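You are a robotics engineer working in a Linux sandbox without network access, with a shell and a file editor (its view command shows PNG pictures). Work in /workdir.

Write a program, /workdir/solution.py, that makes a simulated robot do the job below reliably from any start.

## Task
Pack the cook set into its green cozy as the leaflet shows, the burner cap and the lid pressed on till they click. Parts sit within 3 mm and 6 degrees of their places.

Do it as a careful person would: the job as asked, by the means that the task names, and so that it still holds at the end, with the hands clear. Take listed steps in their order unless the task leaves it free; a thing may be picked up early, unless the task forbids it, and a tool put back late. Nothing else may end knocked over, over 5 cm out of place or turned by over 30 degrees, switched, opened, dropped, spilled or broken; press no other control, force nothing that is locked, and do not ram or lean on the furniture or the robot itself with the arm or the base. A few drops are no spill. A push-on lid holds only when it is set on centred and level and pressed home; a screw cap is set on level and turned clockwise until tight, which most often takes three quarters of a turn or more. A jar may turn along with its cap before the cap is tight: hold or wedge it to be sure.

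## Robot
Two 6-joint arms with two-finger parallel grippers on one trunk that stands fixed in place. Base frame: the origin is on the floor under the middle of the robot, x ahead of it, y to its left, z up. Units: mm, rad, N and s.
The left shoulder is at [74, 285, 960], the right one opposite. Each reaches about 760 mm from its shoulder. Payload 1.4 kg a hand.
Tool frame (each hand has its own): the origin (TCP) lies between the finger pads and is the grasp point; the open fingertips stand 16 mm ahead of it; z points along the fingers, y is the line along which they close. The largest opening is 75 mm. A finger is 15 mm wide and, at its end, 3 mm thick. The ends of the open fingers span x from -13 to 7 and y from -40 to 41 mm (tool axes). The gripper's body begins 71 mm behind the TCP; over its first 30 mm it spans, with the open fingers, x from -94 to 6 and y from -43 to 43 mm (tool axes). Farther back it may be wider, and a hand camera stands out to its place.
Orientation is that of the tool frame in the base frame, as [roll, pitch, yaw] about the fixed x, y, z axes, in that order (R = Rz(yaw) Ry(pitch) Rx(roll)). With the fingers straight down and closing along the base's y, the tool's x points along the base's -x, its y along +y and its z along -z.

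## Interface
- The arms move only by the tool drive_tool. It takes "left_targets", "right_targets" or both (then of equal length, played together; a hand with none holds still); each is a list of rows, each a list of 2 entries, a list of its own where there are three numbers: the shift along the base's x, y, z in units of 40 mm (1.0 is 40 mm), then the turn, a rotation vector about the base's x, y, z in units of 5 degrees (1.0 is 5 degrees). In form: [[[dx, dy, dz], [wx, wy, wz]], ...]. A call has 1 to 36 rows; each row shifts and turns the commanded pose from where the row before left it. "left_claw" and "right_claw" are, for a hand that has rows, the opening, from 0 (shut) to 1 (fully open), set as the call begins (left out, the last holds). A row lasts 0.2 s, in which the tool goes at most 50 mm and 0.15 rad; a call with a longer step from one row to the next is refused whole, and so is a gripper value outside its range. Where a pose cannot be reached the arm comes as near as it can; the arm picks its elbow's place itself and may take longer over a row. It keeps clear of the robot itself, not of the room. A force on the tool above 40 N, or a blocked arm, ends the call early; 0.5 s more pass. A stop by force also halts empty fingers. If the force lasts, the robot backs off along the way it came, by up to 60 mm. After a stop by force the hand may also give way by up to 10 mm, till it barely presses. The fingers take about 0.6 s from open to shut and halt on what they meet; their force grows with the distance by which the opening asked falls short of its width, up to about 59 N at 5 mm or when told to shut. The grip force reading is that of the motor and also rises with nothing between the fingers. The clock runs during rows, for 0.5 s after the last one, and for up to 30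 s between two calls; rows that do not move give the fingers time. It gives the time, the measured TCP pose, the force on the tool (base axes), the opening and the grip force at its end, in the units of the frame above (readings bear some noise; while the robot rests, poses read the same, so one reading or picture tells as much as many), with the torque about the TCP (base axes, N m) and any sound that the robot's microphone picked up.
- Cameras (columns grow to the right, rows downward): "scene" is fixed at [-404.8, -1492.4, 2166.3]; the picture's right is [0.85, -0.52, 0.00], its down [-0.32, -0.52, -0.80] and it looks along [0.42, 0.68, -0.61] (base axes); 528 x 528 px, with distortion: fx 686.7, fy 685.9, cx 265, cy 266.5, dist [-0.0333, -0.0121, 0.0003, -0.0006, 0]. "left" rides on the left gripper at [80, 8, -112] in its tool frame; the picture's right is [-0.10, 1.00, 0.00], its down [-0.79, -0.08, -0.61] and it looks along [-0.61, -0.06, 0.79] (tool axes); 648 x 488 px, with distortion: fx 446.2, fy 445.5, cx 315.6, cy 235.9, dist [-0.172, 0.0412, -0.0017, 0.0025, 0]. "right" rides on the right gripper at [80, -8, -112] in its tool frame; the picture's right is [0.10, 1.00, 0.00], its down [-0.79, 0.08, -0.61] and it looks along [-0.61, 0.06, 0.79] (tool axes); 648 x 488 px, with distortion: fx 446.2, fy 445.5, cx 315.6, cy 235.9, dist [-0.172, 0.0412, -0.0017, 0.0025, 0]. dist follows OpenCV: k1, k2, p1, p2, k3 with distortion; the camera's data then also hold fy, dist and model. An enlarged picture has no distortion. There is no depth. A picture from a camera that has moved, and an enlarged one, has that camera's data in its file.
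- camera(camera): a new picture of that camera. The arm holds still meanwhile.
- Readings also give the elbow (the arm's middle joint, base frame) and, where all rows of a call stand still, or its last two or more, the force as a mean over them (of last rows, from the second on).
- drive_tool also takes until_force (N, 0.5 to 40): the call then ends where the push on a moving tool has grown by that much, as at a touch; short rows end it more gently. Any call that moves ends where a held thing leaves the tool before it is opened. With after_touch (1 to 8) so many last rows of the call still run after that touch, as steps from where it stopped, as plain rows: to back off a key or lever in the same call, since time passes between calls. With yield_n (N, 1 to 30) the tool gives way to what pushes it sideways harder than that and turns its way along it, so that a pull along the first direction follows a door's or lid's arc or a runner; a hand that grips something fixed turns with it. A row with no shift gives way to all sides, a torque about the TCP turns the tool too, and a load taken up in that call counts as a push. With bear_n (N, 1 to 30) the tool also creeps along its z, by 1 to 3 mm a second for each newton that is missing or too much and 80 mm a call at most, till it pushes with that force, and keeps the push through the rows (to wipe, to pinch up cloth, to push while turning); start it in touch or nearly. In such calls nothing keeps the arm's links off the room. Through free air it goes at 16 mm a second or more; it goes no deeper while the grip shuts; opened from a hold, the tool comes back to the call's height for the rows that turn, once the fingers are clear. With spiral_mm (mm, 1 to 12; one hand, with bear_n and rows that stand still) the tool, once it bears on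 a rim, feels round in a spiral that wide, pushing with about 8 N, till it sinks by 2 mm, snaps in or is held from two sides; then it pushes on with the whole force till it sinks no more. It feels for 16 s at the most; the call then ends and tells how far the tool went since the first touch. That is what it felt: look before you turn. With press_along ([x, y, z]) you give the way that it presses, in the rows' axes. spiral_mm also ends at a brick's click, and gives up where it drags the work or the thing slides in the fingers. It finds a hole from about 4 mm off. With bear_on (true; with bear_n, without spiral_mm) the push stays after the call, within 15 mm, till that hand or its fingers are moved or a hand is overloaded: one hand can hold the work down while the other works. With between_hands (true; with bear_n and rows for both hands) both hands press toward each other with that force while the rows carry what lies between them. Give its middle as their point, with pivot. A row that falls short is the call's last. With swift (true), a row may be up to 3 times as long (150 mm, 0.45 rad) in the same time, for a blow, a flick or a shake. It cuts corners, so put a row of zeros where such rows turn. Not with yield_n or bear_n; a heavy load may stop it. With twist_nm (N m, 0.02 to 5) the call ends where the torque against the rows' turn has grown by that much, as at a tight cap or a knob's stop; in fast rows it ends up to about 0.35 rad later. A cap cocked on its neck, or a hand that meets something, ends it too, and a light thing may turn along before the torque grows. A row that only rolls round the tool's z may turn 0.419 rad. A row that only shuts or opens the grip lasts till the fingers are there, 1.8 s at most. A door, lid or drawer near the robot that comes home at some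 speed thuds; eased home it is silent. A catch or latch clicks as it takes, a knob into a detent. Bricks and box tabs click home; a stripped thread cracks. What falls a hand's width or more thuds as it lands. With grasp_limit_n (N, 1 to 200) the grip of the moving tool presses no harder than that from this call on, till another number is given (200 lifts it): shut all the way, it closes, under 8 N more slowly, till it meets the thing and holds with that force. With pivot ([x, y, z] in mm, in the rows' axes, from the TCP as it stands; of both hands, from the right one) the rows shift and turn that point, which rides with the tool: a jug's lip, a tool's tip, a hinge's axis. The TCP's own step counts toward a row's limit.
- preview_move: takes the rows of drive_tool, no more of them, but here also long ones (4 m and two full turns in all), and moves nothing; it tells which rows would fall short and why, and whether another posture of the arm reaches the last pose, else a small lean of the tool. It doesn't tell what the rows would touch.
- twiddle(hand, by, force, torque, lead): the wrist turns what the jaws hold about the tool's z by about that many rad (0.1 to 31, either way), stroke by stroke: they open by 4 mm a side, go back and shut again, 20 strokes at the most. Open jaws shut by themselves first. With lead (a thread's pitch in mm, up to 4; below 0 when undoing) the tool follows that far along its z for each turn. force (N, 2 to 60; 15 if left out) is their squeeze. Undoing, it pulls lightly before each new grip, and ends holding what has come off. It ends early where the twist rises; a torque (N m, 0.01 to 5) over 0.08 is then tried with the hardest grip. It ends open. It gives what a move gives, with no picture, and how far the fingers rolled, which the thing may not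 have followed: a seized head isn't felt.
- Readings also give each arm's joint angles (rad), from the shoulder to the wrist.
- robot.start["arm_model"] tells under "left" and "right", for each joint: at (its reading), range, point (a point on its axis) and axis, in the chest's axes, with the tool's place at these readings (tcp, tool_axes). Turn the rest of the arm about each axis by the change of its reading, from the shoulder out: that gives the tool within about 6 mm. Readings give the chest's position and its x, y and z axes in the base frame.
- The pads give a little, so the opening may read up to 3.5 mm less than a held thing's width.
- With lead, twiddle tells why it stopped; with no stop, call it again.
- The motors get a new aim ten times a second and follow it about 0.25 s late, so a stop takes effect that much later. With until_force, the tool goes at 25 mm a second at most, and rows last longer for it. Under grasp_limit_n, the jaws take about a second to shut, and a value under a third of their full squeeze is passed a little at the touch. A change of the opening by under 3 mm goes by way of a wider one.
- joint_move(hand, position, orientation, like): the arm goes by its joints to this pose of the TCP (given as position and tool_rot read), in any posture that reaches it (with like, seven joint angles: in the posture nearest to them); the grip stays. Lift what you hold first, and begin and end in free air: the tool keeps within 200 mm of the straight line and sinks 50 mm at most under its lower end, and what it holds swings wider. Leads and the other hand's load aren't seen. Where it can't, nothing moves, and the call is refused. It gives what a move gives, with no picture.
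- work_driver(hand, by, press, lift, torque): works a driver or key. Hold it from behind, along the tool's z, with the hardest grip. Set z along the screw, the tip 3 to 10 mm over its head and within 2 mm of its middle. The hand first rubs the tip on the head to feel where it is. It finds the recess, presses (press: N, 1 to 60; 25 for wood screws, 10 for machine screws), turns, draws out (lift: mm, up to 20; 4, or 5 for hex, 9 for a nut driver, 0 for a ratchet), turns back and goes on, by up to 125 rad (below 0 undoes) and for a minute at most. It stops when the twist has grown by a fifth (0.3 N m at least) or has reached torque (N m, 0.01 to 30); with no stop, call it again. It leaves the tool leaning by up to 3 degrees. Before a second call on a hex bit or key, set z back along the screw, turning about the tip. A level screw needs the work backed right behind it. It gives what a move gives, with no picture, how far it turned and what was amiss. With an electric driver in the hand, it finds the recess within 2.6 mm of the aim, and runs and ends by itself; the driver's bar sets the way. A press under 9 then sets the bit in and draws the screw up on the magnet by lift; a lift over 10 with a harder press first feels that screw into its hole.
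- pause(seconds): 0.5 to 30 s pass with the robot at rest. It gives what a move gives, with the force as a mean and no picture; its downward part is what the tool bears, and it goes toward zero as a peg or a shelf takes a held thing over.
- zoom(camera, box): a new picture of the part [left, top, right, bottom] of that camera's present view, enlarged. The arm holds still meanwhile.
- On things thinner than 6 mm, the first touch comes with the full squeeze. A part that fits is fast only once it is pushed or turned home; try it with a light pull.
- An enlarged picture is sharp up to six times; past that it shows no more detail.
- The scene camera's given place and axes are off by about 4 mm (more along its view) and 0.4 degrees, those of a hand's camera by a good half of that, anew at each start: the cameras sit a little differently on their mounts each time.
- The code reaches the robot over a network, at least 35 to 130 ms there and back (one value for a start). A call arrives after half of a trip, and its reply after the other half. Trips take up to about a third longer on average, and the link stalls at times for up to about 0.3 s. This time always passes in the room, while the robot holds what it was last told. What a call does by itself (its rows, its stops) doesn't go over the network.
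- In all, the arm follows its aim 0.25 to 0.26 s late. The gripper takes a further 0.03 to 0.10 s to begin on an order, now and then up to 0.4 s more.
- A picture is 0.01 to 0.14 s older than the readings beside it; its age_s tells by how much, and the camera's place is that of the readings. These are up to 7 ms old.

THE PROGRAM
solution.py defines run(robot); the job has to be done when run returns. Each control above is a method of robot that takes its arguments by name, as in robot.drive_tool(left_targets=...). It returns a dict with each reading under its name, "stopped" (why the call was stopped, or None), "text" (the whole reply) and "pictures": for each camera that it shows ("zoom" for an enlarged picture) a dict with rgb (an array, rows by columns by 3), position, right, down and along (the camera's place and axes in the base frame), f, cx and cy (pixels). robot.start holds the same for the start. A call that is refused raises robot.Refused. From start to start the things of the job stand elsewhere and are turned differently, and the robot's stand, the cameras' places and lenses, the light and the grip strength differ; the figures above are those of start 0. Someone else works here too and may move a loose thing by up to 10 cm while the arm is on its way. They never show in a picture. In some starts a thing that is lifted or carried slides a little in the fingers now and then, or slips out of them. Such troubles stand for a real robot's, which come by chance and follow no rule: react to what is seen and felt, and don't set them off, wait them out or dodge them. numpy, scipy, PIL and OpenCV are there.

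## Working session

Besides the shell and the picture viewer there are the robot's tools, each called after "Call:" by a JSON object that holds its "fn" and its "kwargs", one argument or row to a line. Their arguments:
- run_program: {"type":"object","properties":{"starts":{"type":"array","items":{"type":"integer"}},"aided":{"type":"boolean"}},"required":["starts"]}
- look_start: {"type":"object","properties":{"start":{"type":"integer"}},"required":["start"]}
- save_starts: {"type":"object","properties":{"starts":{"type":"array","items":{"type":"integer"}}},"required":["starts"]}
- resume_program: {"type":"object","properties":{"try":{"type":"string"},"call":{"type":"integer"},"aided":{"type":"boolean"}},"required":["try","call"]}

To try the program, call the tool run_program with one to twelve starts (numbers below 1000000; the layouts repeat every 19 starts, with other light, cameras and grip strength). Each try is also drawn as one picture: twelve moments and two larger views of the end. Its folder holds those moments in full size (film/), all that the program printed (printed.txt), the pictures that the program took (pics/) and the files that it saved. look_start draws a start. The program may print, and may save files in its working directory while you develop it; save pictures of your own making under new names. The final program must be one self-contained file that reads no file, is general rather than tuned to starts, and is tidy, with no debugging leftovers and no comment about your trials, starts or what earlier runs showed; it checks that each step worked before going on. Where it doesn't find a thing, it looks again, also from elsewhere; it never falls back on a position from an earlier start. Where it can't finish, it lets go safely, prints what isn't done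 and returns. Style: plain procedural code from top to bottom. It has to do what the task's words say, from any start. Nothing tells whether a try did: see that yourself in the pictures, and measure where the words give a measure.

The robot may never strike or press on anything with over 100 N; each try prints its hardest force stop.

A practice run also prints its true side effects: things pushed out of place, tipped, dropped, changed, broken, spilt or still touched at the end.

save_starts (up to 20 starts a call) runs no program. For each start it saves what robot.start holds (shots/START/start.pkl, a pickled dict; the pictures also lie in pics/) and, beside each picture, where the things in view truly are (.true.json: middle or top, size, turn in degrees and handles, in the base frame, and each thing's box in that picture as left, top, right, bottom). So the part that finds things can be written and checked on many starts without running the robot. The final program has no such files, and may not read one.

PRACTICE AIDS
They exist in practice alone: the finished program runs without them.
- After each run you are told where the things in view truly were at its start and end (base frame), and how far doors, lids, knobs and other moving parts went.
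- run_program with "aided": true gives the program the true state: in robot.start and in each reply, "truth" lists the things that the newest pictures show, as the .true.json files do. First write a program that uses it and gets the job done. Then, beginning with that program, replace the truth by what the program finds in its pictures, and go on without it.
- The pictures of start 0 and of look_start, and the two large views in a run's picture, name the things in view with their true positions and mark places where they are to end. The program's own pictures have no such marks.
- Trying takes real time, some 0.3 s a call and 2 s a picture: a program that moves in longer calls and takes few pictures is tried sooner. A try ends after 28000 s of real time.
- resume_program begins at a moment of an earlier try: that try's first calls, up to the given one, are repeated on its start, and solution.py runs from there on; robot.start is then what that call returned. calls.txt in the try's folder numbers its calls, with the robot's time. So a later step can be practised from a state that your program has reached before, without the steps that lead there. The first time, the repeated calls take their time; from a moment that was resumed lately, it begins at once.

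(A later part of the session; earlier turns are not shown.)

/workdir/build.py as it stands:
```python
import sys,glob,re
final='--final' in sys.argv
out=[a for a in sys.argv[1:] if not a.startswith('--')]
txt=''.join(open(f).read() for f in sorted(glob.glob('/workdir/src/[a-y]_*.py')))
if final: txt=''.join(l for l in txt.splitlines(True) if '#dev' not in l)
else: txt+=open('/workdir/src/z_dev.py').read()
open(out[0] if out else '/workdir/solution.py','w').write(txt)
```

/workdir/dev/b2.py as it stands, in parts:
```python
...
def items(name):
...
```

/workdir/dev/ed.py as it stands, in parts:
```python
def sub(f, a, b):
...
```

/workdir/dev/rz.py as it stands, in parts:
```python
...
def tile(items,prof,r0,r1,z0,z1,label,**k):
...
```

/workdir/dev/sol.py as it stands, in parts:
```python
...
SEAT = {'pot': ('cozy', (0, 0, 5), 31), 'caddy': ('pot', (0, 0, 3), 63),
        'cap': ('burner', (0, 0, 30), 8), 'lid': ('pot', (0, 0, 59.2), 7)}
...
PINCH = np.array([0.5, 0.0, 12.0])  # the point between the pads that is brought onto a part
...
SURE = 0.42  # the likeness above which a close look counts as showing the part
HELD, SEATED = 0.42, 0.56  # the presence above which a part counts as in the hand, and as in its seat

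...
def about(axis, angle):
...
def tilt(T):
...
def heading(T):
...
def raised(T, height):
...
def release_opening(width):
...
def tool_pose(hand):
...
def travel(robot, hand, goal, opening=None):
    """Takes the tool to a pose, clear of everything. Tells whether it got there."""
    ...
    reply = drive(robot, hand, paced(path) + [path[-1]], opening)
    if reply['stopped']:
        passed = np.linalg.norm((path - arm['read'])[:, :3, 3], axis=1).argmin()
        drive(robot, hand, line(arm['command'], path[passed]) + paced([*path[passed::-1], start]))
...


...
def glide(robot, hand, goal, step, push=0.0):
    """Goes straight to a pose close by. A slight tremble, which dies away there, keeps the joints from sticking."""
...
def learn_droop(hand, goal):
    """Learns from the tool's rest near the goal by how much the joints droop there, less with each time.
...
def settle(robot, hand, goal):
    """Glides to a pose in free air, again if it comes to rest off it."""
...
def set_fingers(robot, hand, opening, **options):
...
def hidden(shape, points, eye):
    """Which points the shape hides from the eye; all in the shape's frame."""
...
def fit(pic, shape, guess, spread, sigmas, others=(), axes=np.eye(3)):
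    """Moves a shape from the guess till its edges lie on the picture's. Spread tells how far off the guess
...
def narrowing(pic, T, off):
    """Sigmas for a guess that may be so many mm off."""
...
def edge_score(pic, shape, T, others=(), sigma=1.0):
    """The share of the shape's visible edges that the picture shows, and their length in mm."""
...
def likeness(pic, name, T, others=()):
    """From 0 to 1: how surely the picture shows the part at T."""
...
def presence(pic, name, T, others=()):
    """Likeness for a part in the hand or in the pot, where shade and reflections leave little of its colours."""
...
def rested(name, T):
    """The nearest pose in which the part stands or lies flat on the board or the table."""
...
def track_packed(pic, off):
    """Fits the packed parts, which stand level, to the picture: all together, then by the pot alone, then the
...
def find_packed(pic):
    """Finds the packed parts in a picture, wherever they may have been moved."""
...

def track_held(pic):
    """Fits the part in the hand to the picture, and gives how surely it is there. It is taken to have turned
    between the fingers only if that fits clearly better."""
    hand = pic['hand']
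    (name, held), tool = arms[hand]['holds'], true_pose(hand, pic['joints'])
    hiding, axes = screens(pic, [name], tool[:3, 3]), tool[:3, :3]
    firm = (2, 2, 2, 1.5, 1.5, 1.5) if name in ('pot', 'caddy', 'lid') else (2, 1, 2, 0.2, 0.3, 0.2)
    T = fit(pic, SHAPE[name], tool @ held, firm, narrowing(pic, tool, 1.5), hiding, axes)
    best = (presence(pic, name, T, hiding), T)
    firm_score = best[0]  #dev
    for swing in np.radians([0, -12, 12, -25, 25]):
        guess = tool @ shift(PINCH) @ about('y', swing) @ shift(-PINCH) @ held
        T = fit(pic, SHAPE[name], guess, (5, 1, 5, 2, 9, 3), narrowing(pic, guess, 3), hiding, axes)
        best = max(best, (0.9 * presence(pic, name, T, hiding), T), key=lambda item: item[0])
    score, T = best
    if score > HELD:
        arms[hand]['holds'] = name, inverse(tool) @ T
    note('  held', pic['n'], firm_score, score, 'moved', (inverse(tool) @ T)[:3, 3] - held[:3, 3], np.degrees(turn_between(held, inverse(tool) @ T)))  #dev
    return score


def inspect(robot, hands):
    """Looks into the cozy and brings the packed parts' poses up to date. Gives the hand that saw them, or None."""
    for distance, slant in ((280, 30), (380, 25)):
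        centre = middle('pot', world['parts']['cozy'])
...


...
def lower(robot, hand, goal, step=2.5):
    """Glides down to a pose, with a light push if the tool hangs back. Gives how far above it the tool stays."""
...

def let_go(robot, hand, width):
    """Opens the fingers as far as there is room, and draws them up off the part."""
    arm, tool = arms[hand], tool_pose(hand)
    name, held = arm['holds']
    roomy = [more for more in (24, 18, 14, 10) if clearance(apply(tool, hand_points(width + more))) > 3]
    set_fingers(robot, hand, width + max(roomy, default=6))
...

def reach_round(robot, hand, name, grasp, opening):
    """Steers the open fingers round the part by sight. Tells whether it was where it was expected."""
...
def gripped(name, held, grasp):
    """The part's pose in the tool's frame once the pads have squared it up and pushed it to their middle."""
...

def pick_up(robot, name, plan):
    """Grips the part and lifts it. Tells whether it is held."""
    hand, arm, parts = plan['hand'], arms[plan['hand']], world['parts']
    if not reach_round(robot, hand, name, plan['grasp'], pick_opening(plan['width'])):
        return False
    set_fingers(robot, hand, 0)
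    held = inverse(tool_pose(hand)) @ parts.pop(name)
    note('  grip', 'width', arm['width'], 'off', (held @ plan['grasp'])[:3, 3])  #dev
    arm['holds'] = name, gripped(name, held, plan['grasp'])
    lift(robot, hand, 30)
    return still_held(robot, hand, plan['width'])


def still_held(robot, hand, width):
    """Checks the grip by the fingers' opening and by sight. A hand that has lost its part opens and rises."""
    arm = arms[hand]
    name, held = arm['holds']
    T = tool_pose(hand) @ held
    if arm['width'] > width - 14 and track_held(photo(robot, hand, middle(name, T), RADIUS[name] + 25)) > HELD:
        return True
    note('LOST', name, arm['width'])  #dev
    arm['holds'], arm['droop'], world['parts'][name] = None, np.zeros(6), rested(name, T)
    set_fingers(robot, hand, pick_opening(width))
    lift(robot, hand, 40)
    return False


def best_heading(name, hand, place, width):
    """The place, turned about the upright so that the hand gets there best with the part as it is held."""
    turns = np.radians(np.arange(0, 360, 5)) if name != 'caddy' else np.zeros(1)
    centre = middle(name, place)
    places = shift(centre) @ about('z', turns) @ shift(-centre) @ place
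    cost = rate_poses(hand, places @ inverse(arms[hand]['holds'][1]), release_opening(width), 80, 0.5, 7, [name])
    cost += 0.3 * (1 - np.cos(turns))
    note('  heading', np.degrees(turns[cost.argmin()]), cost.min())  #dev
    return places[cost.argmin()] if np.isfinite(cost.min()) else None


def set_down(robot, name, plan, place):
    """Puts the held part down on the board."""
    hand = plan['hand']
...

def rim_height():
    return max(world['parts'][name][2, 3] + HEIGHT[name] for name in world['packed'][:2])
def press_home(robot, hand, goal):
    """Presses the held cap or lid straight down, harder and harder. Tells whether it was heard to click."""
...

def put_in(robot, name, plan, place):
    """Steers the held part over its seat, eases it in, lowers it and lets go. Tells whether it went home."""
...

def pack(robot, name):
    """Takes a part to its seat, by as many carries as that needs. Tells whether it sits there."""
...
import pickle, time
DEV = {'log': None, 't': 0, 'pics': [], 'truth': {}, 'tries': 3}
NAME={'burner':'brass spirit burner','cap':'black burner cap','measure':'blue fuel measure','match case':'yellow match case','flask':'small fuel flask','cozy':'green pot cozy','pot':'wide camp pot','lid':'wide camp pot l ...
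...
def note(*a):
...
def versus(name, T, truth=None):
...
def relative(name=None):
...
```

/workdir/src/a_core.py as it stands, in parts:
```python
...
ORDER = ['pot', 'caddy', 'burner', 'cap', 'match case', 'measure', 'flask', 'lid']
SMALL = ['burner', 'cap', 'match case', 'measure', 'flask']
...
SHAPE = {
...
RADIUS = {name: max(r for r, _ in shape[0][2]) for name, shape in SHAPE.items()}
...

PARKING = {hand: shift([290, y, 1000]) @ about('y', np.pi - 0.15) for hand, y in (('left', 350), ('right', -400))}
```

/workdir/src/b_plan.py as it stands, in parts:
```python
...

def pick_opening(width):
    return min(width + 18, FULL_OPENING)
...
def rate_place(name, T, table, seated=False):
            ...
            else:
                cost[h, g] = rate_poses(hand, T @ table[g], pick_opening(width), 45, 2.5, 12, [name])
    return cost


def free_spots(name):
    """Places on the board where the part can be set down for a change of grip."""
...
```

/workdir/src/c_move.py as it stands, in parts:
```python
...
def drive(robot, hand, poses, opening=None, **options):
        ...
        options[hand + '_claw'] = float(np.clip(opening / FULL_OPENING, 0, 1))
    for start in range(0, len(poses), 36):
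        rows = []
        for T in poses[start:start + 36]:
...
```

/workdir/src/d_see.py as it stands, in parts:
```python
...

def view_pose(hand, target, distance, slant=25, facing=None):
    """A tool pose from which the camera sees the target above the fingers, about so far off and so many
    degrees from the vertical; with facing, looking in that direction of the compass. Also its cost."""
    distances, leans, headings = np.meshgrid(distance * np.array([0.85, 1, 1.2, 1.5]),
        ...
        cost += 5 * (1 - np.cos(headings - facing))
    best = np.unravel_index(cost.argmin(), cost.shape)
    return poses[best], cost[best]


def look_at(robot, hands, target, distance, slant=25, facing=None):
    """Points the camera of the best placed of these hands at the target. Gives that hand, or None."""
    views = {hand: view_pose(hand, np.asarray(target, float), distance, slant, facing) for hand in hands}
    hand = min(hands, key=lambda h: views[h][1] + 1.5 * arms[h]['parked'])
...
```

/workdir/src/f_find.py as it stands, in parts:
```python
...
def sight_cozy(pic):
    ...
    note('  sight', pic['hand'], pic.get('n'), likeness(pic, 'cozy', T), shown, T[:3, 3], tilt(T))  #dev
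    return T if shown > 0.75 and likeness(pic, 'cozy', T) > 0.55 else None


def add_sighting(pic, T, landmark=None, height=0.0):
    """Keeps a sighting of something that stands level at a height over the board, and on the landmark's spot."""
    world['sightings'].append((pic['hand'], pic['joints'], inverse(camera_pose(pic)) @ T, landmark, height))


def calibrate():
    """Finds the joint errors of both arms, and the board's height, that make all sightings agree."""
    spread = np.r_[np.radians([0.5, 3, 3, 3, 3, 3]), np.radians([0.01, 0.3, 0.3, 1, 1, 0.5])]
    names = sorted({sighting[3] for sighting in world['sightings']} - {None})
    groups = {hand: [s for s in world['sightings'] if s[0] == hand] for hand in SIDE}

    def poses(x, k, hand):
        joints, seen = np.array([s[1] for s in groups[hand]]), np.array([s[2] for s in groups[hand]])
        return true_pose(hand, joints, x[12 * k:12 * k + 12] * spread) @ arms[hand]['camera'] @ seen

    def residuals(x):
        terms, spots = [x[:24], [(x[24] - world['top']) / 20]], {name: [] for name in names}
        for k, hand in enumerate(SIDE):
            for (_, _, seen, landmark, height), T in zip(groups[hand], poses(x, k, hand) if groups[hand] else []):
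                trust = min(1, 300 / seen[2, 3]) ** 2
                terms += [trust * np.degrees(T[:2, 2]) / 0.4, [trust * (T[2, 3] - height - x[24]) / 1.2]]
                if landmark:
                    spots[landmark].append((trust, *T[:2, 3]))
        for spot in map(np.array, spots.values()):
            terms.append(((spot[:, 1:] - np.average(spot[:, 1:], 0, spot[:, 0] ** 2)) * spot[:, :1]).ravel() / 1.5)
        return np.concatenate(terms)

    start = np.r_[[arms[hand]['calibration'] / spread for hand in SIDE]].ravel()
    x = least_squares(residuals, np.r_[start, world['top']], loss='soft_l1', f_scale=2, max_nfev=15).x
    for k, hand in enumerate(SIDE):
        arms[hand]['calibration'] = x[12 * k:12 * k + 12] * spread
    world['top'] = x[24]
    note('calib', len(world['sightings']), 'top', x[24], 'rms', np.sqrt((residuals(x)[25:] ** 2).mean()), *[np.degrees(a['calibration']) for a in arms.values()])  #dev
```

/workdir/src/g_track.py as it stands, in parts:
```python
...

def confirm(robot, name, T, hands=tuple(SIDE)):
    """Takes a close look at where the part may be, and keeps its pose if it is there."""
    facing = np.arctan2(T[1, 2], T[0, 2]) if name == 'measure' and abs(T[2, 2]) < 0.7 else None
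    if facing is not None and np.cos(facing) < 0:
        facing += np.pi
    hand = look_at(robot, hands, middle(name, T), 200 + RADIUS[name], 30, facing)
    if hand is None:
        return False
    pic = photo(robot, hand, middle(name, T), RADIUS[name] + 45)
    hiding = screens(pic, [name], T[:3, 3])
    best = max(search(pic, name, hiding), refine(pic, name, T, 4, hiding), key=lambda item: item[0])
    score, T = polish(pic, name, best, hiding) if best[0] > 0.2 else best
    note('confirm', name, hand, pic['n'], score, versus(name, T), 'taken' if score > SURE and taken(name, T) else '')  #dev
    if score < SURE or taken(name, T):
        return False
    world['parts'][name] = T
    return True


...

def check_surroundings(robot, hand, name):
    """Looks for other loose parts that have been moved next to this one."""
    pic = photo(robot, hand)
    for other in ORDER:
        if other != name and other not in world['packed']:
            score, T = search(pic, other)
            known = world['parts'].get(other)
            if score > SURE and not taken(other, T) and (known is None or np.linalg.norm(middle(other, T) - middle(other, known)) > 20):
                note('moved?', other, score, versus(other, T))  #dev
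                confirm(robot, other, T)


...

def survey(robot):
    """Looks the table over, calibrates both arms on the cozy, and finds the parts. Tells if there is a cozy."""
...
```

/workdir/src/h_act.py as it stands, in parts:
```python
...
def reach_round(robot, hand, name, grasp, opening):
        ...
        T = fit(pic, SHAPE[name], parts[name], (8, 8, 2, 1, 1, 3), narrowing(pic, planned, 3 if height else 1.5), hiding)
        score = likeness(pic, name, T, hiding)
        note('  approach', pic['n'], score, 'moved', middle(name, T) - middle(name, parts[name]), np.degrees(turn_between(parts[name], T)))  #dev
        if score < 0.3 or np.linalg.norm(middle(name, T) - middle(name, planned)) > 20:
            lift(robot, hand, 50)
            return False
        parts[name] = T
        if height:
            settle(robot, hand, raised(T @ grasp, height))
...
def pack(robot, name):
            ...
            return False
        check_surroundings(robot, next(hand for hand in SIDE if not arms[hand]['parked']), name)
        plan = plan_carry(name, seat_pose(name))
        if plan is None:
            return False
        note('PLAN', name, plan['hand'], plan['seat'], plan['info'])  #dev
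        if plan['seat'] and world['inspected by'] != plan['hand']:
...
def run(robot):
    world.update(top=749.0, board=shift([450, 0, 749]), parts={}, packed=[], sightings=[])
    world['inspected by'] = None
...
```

View /workdir/m.png

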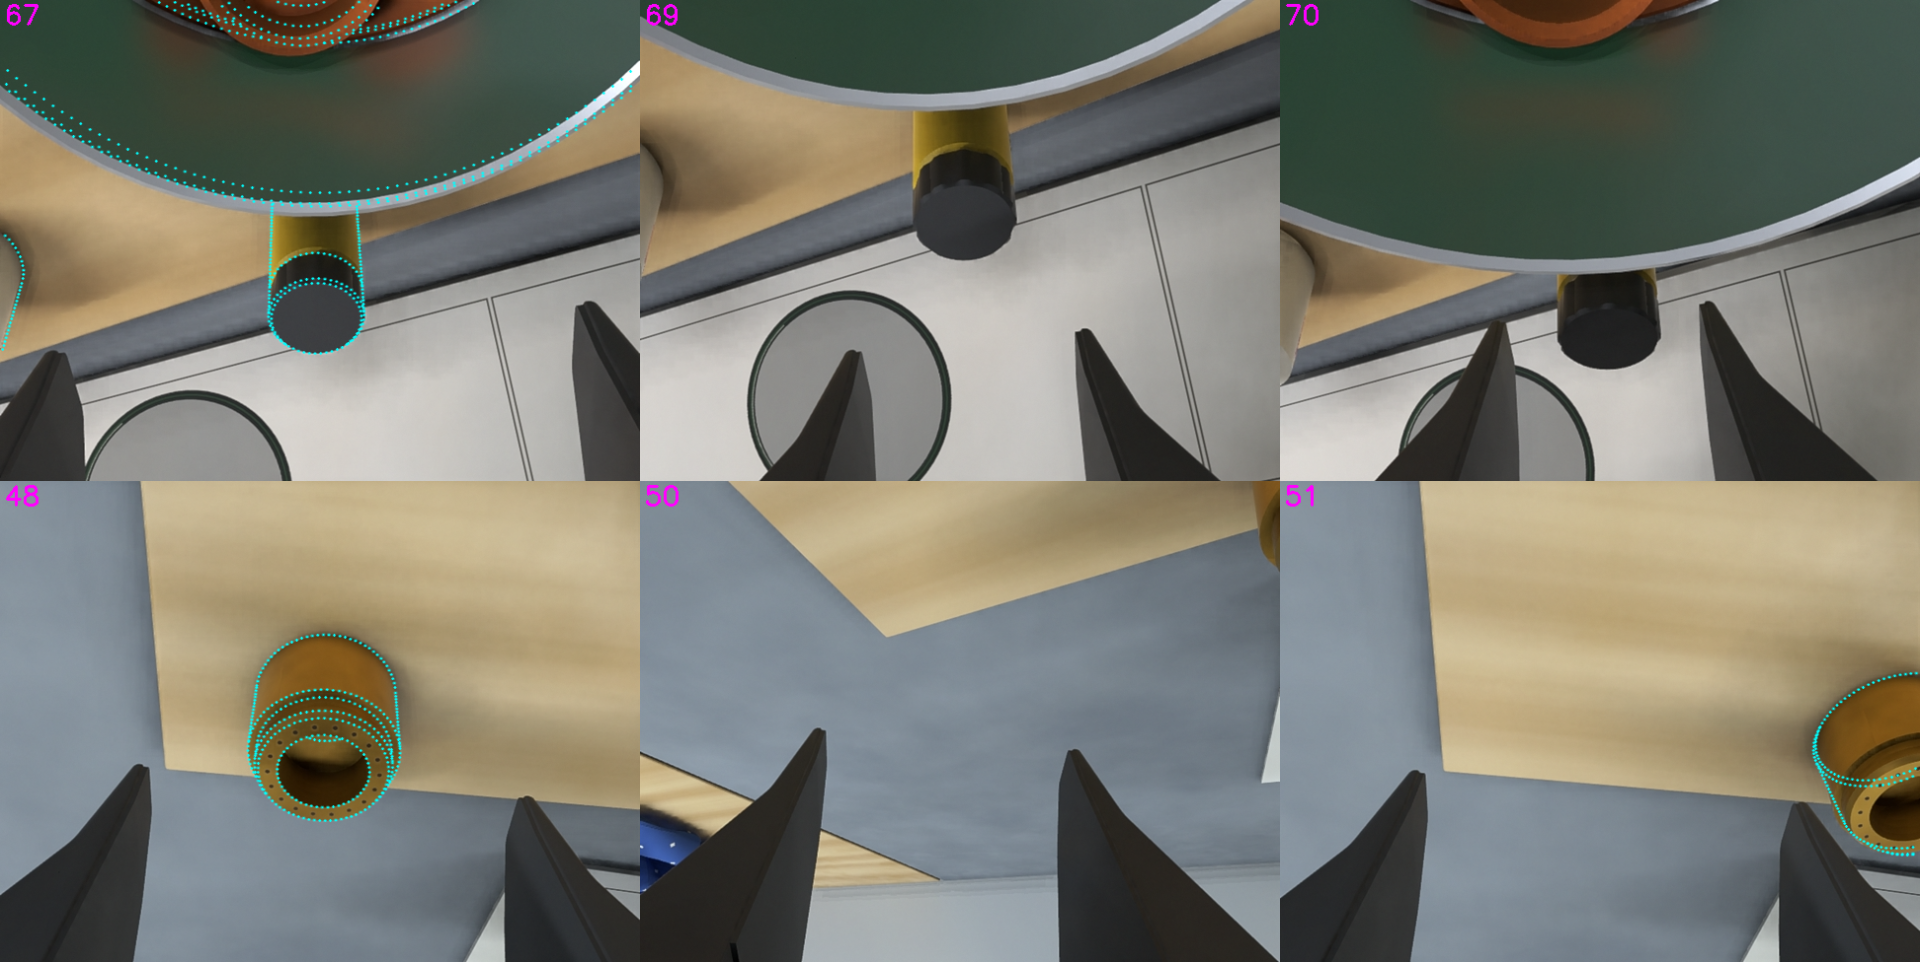

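```bash
cd /workdir && grep -h "held" runs/021_start{15,12,4}/log.txt | awk '{print $4}' | sort -n | sed -n '1,6p' | tr '\n' ' '; grep -h "held" runs/021_start{15,12,4}/log.txt | python3 -c "
import sys,re
for l in sys.stdin:
    v=[float(x) for x in re.findall(r'-?\d+\.\d+',l)]
    if max(map(abs,v[2:5]))>2 or max(map(abs,v[5:]))>2: print(l,end='')"
python3 - <<'EOF'
import sys; sys.path.insert(0,'dev')
from ed import sub
sub('a_core.py', "for hand, y in (('left', 350), ('right', -400))}", "for hand, y in (('left', 350), ('right', -350))}")
sub('f_find.py', "return T if shown > 0.75 and", "return T if shown > 0.6 and")
sub('f_find.py', '''def add_sighting(pic, T, landmark=None, height=0.0):
    """Keeps a sighting of something that stands level at a height over the board, and on the landmark's spot."""
    world['sightings'].append((pic['hand'], pic['joints'], inverse(camera_pose(pic)) @ T, landmark, height))


def calibrate():
    """Finds the joint errors of both arms, and the board's height, that make all sightings agree."""
    spread = np.r_[np.radians([0.5, 3, 3, 3, 3, 3]), np.radians([0.01, 0.3, 0.3, 1, 1, 0.5])]
    names = sorted({sighting[3] for sighting in world['sightings']} - {None})
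    groups = {hand: [s for s in world['sightings'] if s[0] == hand] for hand in SIDE}

    def poses(x, k, hand):
        joints, seen = np.array([s[1] for s in groups[hand]]), np.array([s[2] for s in groups[hand]])
        return true_pose(hand, joints, x[12 * k:12 * k + 12] * spread) @ arms[hand]['camera'] @ seen

    def residuals(x):
        terms, spots = [x[:24], [(x[24] - world['top']) / 20]], {name: [] for name in names}
        for k, hand in enumerate(SIDE):
            for (_, _, seen, landmark, height), T in zip(groups[hand], poses(x, k, hand) if groups[hand] else []):
                trust = min(1, 300 / seen[2, 3]) ** 2
                terms += [trust * np.degrees(T[:2, 2]) / 0.4, [trust * (T[2, 3] - height - x[24]) / 1.2]]
                if landmark:
                    spots[landmark].append((trust, *T[:2, 3]))
        for spot in map(np.array, spots.values()):
            terms.append(((spot[:, 1:] - np.average(spot[:, 1:], 0, spot[:, 0] ** 2)) * spot[:, :1]).ravel() / 1.5)
        return np.concatenate(terms)

    start = np.r_[[arms[hand]['calibration'] / spread for hand in SIDE]].ravel()
    x = least_squares(residuals, np.r_[start, world['top']], loss='soft_l1', f_scale=2, max_nfev=15).x
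    for k, hand in enumerate(SIDE):
        arms[hand]['calibration'] = x[12 * k:12 * k + 12] * spread
    world['top'] = x[24]
    note('calib', len(world['sightings']), 'top', x[24], 'rms', np.sqrt((residuals(x)[25:] ** 2).mean()), *[np.degrees(a['calibration']) for a in arms.values()])  #dev
''', '''def calibrate(sightings):
    """Finds the joint errors of both arms, and the board's height, with which all sightings (pictures and poses)
    show the cozy level and on one spot of the board. Gives that spot, or None if they don't agree."""
    spread = np.r_[np.radians([0.5, 3, 3, 3, 3, 3]), np.radians([0.01, 0.3, 0.3, 1, 1, 0.5])]
    seen = np.array([inverse(camera_pose(pic)) @ T for pic, T in sightings])
    trust = np.minimum(1, 300 / seen[:, 2, 3:]) ** 2

    def residuals(x):
        errors = dict(zip(SIDE, x[3:].reshape(2, 12) * spread))
        poses = np.array([true_pose(pic['hand'], pic['joints'], errors[pic['hand']]) @ arms[pic['hand']]['camera']
                          for pic, _ in sightings]) @ seen
        misses = np.c_[(poses[:, :3, 3] - x[:3]) / [1.5, 1.5, 1.2], np.degrees(poses[:, :2, 2]) / 0.4]
        return np.r_[(trust * misses).ravel(), x[3:], (x[2] - world['top']) / 20]

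    best = least_squares(residuals, np.r_[sightings[-1][1][:3, 3], np.zeros(24)], loss='soft_l1', f_scale=2, max_nfev=20)
    note('calib', len(sightings), 'top', best.x[2], 'rms', np.sqrt((best.fun ** 2).mean()), *np.degrees(best.x[3:].reshape(2, 12) * spread))  #dev
    if np.sqrt((best.fun ** 2).mean()) > 1.5:
        return None
    for hand, errors in zip(SIDE, best.x[3:].reshape(2, 12) * spread):
        arms[hand]['calibration'] = errors
    return best.x[:3]
''')
s=open('src/g_track.py').read()
s=s[:s.index('def survey(robot):')]+'''def circle_cozy(robot, hand, cozy):
    """Sightings of the cozy by one hand from three sides, each a picture and a pose."""
    sightings = []
    for aside, slant in ((-1, 20), (0, 50), (1, 20), (0, 15), (0.5, 35), (-0.5, 35)):
        centre = middle('cozy', sightings[-1][1] if sightings else cozy)
        outward = np.arctan2(centre[1] + 300 * SIDE[hand], centre[0] - 60)
        if len(sightings) < 3 and look_at(robot, [hand], centre, 260, slant, outward + aside):
            pic = photo(robot, hand, centre, 115) if sightings else photo(robot, hand)
            T = sight_cozy(pic)
            sightings += [] if T is None else [(pic, T)]
    return sightings


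def survey(robot):
    """Looks the table over, calibrates both arms on the cozy, and finds the parts. Tells if there is a cozy."""
    pics = []
    for hand, arm in arms.items():
        mine = overview(robot, hand, SURVEY, 400)
        arm['cast'] = find_cast(mine)
        arm['camera'] = shift(np.median([find_camera(dict(pic)) for pic in mine], 0)) @ arm['mount']
        pics += mine
    spot, views = None, pics
    for _ in range(3):
        sightings = [(pic, T) for pic in views for T in [sight_cozy(pic)] if T is not None]
        if sightings:
            cozy = sightings[-1][1]
            world['board'] = shift([cozy[0, 3] - 25, cozy[1, 3], world['top']])
            world['leaflet'] = world['board'] @ shift([170, 0, -BOARD[2]])
            close = [circle_cozy(robot, hand, cozy) for hand in list(SIDE)[::-1]]
            spot = calibrate(sightings + sum(close, [])) if min(map(len, close)) > 1 else None
        if spot is not None:
            break
        views = [pic for hand in SIDE for pic in overview(robot, hand, SEARCH[::4] + SEARCH[5:6], 330, 10)]
    else:
        return False
    world['top'], world['parts']['cozy'] = spot[2], shift(spot)
    world['board'] = find_board(pics)
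    world['leaflet'] = find_leaflet(pics)
    for name in ['pot', 'lid', 'caddy', 'burner', 'match case', 'measure', 'flask', 'cap']:
        find_in(robot, name, pics) or locate(robot, name)
    return True
'''
open('src/g_track.py','w').write(s)
sub('h_act.py', ", packed=[], sightings=[])", ", packed=[])")

# occlusion-aware views and picks
sub('b_plan.py', '''def pick_opening(width):''', '''def screened(name, T, eyes):
    """The share of the part at T that other parts hide from each of these eyes."""
    points = apply(T, np.outer([0.2, 0.6, 1], UP * HEIGHT[name]))
    covered = np.zeros(3 * len(eyes), bool)
    for other, P in world['parts'].items():
        if other != name and np.linalg.norm((P - T)[:2, 3]) < RADIUS[other] + 90:
            local = inverse(P)
            covered |= hidden(SHAPE[other], np.tile(apply(local, points), (len(eyes), 1)), np.repeat(apply(local, eyes), 3, 0))
    return covered.reshape(-1, 3).mean(1)


def pick_opening(width):''')
sub('b_plan.py', '''                cost[h, g] = rate_poses(hand, T @ table[g], pick_opening(width), 45, 2.5, 12, [name])
''', '''                cost[h, g] = rate_poses(hand, T @ table[g], pick_opening(width), 45, 2.5, 12, [name])
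                fine = np.isfinite(cost[h, g])
                eyes = (T @ table[g][fine] @ arms[hand]['camera'])[:, :3, 3]
                cost[h, g][fine] += 3 * screened(name, T, eyes + 25 * UP) ** 2
''')
sub('d_see.py', '''def view_pose(hand, target, distance, slant=25, facing=None):
    """A tool pose from which the camera sees the target above the fingers, about so far off and so many
    degrees from the vertical; with facing, looking in that direction of the compass. Also its cost."""''',
'''def view_pose(hand, target, distance, slant, facing, part):
    """A tool pose from which the camera sees the target above the fingers, about so far off and so many
    degrees from the vertical; with facing, looking in that direction of the compass; with a part (name and
    pose), past what might hide it. Also its cost."""''')
sub('d_see.py', '''    best = np.unravel_index(cost.argmin(), cost.shape)
    return poses[best], cost[best]''', '''    if part:
        cost += 8 * screened(*part, (poses @ arms[hand]['camera'])[..., :3, 3].reshape(-1, 3)).reshape(cost.shape)
    best = np.unravel_index(cost.argmin(), cost.shape)
    return poses[best], cost[best]''')
sub('d_see.py', "def look_at(robot, hands, target, distance, slant=25, facing=None):", "def look_at(robot, hands, target, distance, slant, facing=None, part=None):")
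sub('d_see.py', "distance, slant, facing) for hand in hands}", "distance, slant, facing, part) for hand in hands}")
sub('g_track.py', '''def confirm(robot, name, T, hands=tuple(SIDE)):
    """Takes a close look at where the part may be, and keeps its pose if it is there."""
    facing = np.arctan2(T[1, 2], T[0, 2]) if name == 'measure' and abs(T[2, 2]) < 0.7 else None
    if facing is not None and np.cos(facing) < 0:
        facing += np.pi
    hand = look_at(robot, hands, middle(name, T), 200 + RADIUS[name], 30, facing)
    if hand is None:
        return False
    pic = photo(robot, hand, middle(name, T), RADIUS[name] + 45)
    hiding = screens(pic, [name], T[:3, 3])
    best = max(search(pic, name, hiding), refine(pic, name, T, 4, hiding), key=lambda item: item[0])
    score, T = polish(pic, name, best, hiding) if best[0] > 0.2 else best
    note('confirm', name, hand, pic['n'], score, versus(name, T), 'taken' if score > SURE and taken(name, T) else '')  #dev
    if score < SURE or taken(name, T):
        return False
    world['parts'][name] = T
    return True
''', '''def confirm(robot, name, T):
    """Takes a close look at where the part may be, and another if it shows off that spot. Keeps its pose and
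    gives the hand that saw it, if it is there."""
    for _ in range(3):
        centre = middle(name, T)
        facing = np.arctan2(T[1, 2], T[0, 2]) if name == 'measure' and abs(T[2, 2]) < 0.7 else None
        if facing is not None and np.cos(facing) < 0:
            facing += np.pi
        hand = look_at(robot, SIDE, centre, 200 + RADIUS[name], 30, facing, (name, T))
        if hand is None:
            break
        pic = photo(robot, hand, centre, RADIUS[name] + 45)
        hiding = screens(pic, [name], T[:3, 3])
        best = max(search(pic, name, hiding), refine(pic, name, T, 4, hiding), key=lambda item: item[0])
        score, T = polish(pic, name, best, hiding) if best[0] > 0.2 else best
        note('confirm', name, hand, pic['n'], score, versus(name, T), 'taken' if score > SURE and taken(name, T) else '')  #dev
        if score < 0.3 or taken(name, T):
            break
        if np.linalg.norm(middle(name, T) - centre) < 25:
            if score > SURE:
                world['parts'][name] = T
                return hand
            break
    return None
''')
sub('g_track.py', '''def check_surroundings(robot, hand, name):
    """Looks for other loose parts that have been moved next to this one."""
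    pic = photo(robot, hand)
    for other in ORDER:
        if other != name and other not in world['packed']:
            score, T = search(pic, other)
            known = world['parts'].get(other)
            if score > SURE and not taken(other, T) and (known is None or np.linalg.norm(middle(other, T) - middle(other, known)) > 20):
                note('moved?', other, score, versus(other, T))  #dev
                confirm(robot, other, T)
''', '''def check_surroundings(robot, name):
    """Looks for other loose parts that have been moved into the present view. Tells whether there are any."""
    pic, moved = photo(robot, next(hand for hand in SIDE if not arms[hand]['parked'])), False
    for other in ORDER:
        if other != name and other not in world['packed']:
            (score, T), known = search(pic, other), world['parts'].get(other)
            if (score > (SURE if other in SMALL else 0.55) and not taken(other, T)
                    and (known is None or np.linalg.norm(middle(other, T) - middle(other, known)) > 20)):
                note('moved?', other, score, versus(other, T))  #dev
                moved |= bool(confirm(robot, other, T))
    return moved
''')
sub('h_act.py', '''        check_surroundings(robot, next(hand for hand in SIDE if not arms[hand]['parked']), name)
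        plan = plan_carry(name, seat_pose(name))
        if plan is None:
            return False
''', '''        check_surroundings(robot, name)
        plan = plan_carry(name, seat_pose(name))
        if plan and not plan['seat'] and look_at(robot, [plan['hand']], plan['place'][:3, 3], 260, 20):
            plan = plan_carry(name, seat_pose(name)) if check_surroundings(robot, name) else plan
        if plan is None:
            return False
''')
# approach by presence
sub('h_act.py', '''        score = likeness(pic, name, T, hiding)
        note('  approach', pic['n'], score, 'moved', middle(name, T) - middle(name, parts[name]), np.degrees(turn_between(parts[name], T)))  #dev
        if score < 0.3 or np.linalg.norm(middle(name, T) - middle(name, planned)) > 20:
            lift(robot, hand, 50)
            return False
        parts[name] = T
''', '''        score, length = edge_score(pic, SHAPE[name], T, hiding)
        note('  approach', pic['n'], score, length / RADIUS[name], likeness(pic, name, T, hiding), 'moved', middle(name, T) - middle(name, parts[name]), np.degrees(turn_between(parts[name], T)))  #dev
        if length < 3 * RADIUS[name]:
            T = parts[name]
        elif score < 0.55 or np.linalg.norm(middle(name, T) - middle(name, planned)) > 20:
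            lift(robot, hand, 50)
            return False
        parts[name] = T
''')
# rows are split where they would be too long
sub('c_move.py', '''    for start in range(0, len(poses), 36):
        rows = []''', '''    poses = [T for A, B in zip([arm['command']] + poses, poses) for T in line(A, B, 43)]
    for start in range(0, len(poses), 36):
        rows = []''')
EOF
grep -n "look_at(" src/*.py | cut -c1-170; grep -h approach runs/021_start{15,12}/log.txt | awk '{print $4}' | sort -n | head -8 | tr '\n' ' '
```

```text
0.34 0.58 0.60 0.65 0.67 0.68   206   held 29 0.70 0.70 moved [3.5 0.9 -2.8] [0.6 0.3 -0.3]
  359   held 55 0.34 0.38 moved [-4.3 3.2 -2.1] [0.7 20.2 6.1]
  580   held 87 0.84 0.84 moved [1.1 0.4 -3.0] [0.0 -0.4 -0.0]
src/d_see.py:103:def look_at(robot, hands, target, distance, slant, facing=None, part=None):
src/g_track.py:30:        hand = look_at(robot, SIDE, centre, 200 + RADIUS[name], 30, facing, (name, T))
src/g_track.py:62:            if look_at(robot, [hand], (x, -SIDE[hand] * y, world['top']), distance, slant)]
src/g_track.py:71:        hand = look_at(robot, SIDE, middle(name, last), 380, 15)
src/g_track.py:167:        hand = look_at(robot, hands, centre, distance, slant) or look_at(robot, SIDE, centre, distance, slant)
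src/g_track.py:206:        if len(sightings) < 3 and look_at(robot, [hand], centre, 260, slant, outward + aside):
src/h_act.py:204:        if plan and not plan['seat'] and look_at(robot, [plan['hand']], plan['place'][:3, 3], 260, 20):
0.00 0.42 0.42 0.59 0.60 0.61 0.61 0.62 
```

```bash
cd /workdir && grep -h "grip width [0-9]\.[0-9]" runs/0{19,20,21}_start*/log.txt | awk '{print $4}' | tr '\n' ' '; python3 - <<'EOF'
import sys; sys.path.insert(0,'dev')
from ed import sub
s=open('src/h_act.py').read()
a=s.index('def pick_up('); b=s.index('def rim_height')
s=s[:a]+'''def pick_up(robot, name, plan):
    """Grips the part and lifts it. If it hangs otherwise than it should, it is put back. Tells whether it is held."""
    hand, arm, parts = plan['hand'], arms[plan['hand']], world['parts']
    if not reach_round(robot, hand, name, plan['grasp'], pick_opening(plan['width'])):
        return False
    set_fingers(robot, hand, 0)
    tool = tool_pose(hand)
    held = inverse(tool) @ parts.pop(name)
    note('  grip', 'width', arm['width'], 'off', (held @ plan['grasp'])[:3, 3])  #dev
    arm['holds'] = name, gripped(name, held, plan['grasp'])
    lift(robot, hand, 30)
    if see_held(robot, hand):
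        return True
    if arm['holds']:
        glide(robot, hand, tool, 3)
        let_go(robot, hand)
    return False


def see_held(robot, hand):
    """Tells whether a new picture shows the part in the fingers. A hand that has lost it opens and rises."""
    arm = arms[hand]
    name, held = arm['holds']
    T = tool_pose(hand) @ held
    if arm['width'] > 6 or name == 'pot':
        seen = track_held(photo(robot, hand, middle(name, T), RADIUS[name] + 30))
        if seen or name != 'pot':
            return seen
    note('LOST', name, arm['width'])  #dev
    arm['holds'], arm['droop'], world['parts'][name] = None, np.zeros(6), rested(name, T)
    set_fingers(robot, hand, 20)
    lift(robot, hand, 40)
    return False


def best_heading(hand, place):
    """The place, turned about the upright so that the hand gets there best with the part as it is held."""
    name, held = arms[hand]['holds']
    turns = np.radians(np.arange(0, 360, 5)) if name != 'caddy' else np.zeros(1)
    centre = middle(name, place)
    places = shift(centre) @ about('z', turns) @ shift(-centre) @ place
    cost = rate_poses(hand, places @ inverse(held), release_opening(arms[hand]['width']), 80, 0.5, 7, [name])
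    cost += 0.3 * (1 - np.cos(turns))
    note('  heading', np.degrees(turns[cost.argmin()]), cost.min())  #dev
    return places[cost.argmin()] if np.isfinite(cost.min()) else None


def set_down(robot, hand, place):
    """Puts the held part down on the table."""
    arm = arms[hand]
    travel(robot, hand, raised(place @ inverse(arm['holds'][1]), 25))
    if see_held(robot, hand) or arm['holds']:
        goal = place @ inverse(arm['holds'][1])
        settle(robot, hand, raised(goal, 12))
        glide(robot, hand, raised(goal, -5), 2)
        let_go(robot, hand)


def steer(robot, hand, place):
    """Brings the held part straight over its seat by sight, first above the rim and then just above the
    seat's mouth. Gives the tool's pose with the part seated, or None."""
    arm = arms[hand]
    name, held = arm['holds']
    goal, off = place @ inverse(held), 3
    for height, within in ((rim_height() - place[2, 3] + 14, 3), (SEAT[name][2] + 6, 1)):
        for attempt in range(7):
            glide(robot, hand, raised(goal, height), 6)
            part = tool_pose(hand) @ arm['holds'][1]
            pic = photo(robot, hand, part[:3, 3], 75) if name in SMALL else photo(robot, hand)
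            learn_droop(hand, raised(goal, height))
            if not track_held(pic) or np.linalg.norm(turn_between(held, arm['holds'][1]) * [1, 1, 0.5]) > 0.1:
                return None
            seen = track_packed(pic, off) or (name in SMALL and off > 2 and find_packed(photo(robot, hand)))
            if not seen:
                return None
            seat = seat_pose(name)
            seat = seat @ about('z', heading(place) - heading(seat))
            miss = inverse(raised(seat, height)) @ tool_pose(hand) @ arm['holds'][1]
            goal, off = seat @ inverse(arm['holds'][1]), 1.5
            note('  steer', pic['n'], seen, 'h', height, 'miss', seat[:3, :3] @ miss[:3, 3], tilt(miss), relative(name))  #dev
            if np.linalg.norm(miss[:2, 3]) > 20:
                return None
            if np.linalg.norm(miss[:2, 3]) < within + attempt / 4 and abs(miss[2, 3]) < 3 + within and tilt(miss) < 1 + within:
                break
        else:
            return None
    return goal


'''+s[b:]
a=s.index('def put_in('); b=s.index('def pack(')
s=s[:a]+'''def put_in(robot, hand, place):
    """Steers the held part over its seat, eases it in, lowers it and lets go. Tells whether it went home."""
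    name = arms[hand]['holds'][0]
    goal = steer(robot, hand, place)
    if goal is None:
        return False
    arms[hand]['heard'] = ''
    home = lower(robot, hand, raised(goal, max(SEAT[name][2] - 8, 0)), 1) < 5
    note('  entered', home, relative(name))  #dev
    if name in ('cap', 'lid'):
        home = home and press_home(robot, hand, goal)
    else:
        home = home and lower(robot, hand, raised(goal, -1)) < 5
    if home:
        let_go(robot, hand)
    return home


def carry(robot, name, plan):
    """Takes the part where the plan says. If it won't go into its seat, it is put back. Tells whether it went in."""
    hand, arm, origin = plan['hand'], arms[plan['hand']], world['parts'][name]
    if not pick_up(robot, name, plan):
        return False
    for _ in range(3 if plan['seat'] else 0):
        seat = seat_pose(name)
        place = best_heading(hand, seat @ about('z', heading(plan['place']) - heading(seat)))
        if place is None:
            break
        over = raised(place @ inverse(arm['holds'][1]), rim_height() - place[2, 3] + 22)
        if travel(robot, hand, over) and put_in(robot, hand, place):
            return True
        world['inspected by'] = None
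        glide(robot, hand, raised(tool_pose(hand), max(over[2, 3] - tool_pose(hand)[2, 3], 0)), 3)
        if not see_held(robot, hand):
            break
    if arm['holds']:
        place = None if plan['seat'] else best_heading(hand, plan['place'])
        set_down(robot, hand, origin if place is None else place)
    return False


'''+s[b:]
open('src/h_act.py','w').write(s)
sub('h_act.py', '''def let_go(robot, hand, width):
    """Opens the fingers as far as there is room, and draws them up off the part."""
    arm, tool = arms[hand], tool_pose(hand)
    name, held = arm['holds']
''', '''def let_go(robot, hand):
    """Opens the fingers as far as there is room, and draws them up off the part."""
    arm, tool = arms[hand], tool_pose(hand)
    (name, held), width = arm['holds'], arm['width'] + 1.3
''')
s=open('src/g_track.py').read()
a=s.index('def track_held('); b=s.index('def inspect(')
s=s[:a]+'''def track_held(pic):
    """Fits the part in the hand to the picture, and tells whether it is there. It is taken to have slid or
    swung between the fingers only if that fits clearly better."""
    hand = pic['hand']
    (name, held), tool = arms[hand]['holds'], true_pose(hand, pic['joints'])
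    hiding, axes = screens(pic, [name], tool[:3, 3]), tool[:3, :3]
    firm = (2, 2, 2, 1.5, 1.5, 1.5) if name in ('pot', 'caddy', 'lid') else (2, 1, 2, 0.2, 0.3, 0.2)
    T = fit(pic, SHAPE[name], tool @ held, firm, narrowing(pic, tool, 1.5), hiding, axes)
    score = presence(pic, name, T, hiding)
    firm_score = score  #dev
    for swings, slides in (((0, -12, 12, -25, 25), (0,)), (range(-90, 91, 15), (0, 9))):
        for swing, slide in [(a, b) for a in np.radians(swings) for b in slides]:
            guess = raised(tool, -slide) @ shift(PINCH) @ about('y', swing) @ shift(-PINCH) @ held
            P = fit(pic, SHAPE[name], guess, (5, 1, 5, 2, 9, 3), narrowing(pic, guess, 3), hiding, axes)
            score, T = max((score, T), (0.9 * presence(pic, name, P, hiding), P), key=lambda item: item[0])
        if score > SEATED:
            break
    if score > HELD:
        arms[hand]['holds'] = name, inverse(tool) @ T
    note('  held', pic['n'], firm_score, score, 'moved', (inverse(tool) @ T)[:3, 3] - held[:3, 3], np.degrees(turn_between(held, inverse(tool) @ T)))  #dev
    return score > HELD


'''+s[b:]
open('src/g_track.py','w').write(s)
sub('a_core.py', 'HELD, SEATED = 0.42, 0.56', 'HELD, SEATED = 0.48, 0.56')
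sub('c_move.py', '''    if reply['stopped']:
        passed''', '''    if reply['stopped'] and not (arm['holds'] and arm['width'] < 1):
        passed''')
sub('z_dev.py', "'tries': 3", "'tries': 5")
EOF
grep -n "still_held\|track_held" src/*.py; python3 build.py && python3 build.py dev/sol.py && python3 -m pyflakes solution.py 2>/dev/null | head
```

```text
3.00 2.90 2.50 2.40 2.30 2.40 src/g_track.py:142:def track_held(pic):
src/h_act.py:90:        seen = track_held(photo(robot, hand, middle(name, T), RADIUS[name] + 30))
src/h_act.py:135:            if not track_held(pic) or np.linalg.norm(turn_between(held, arm['holds'][1]) * [1, 1, 0.5]) > 0.1:
```

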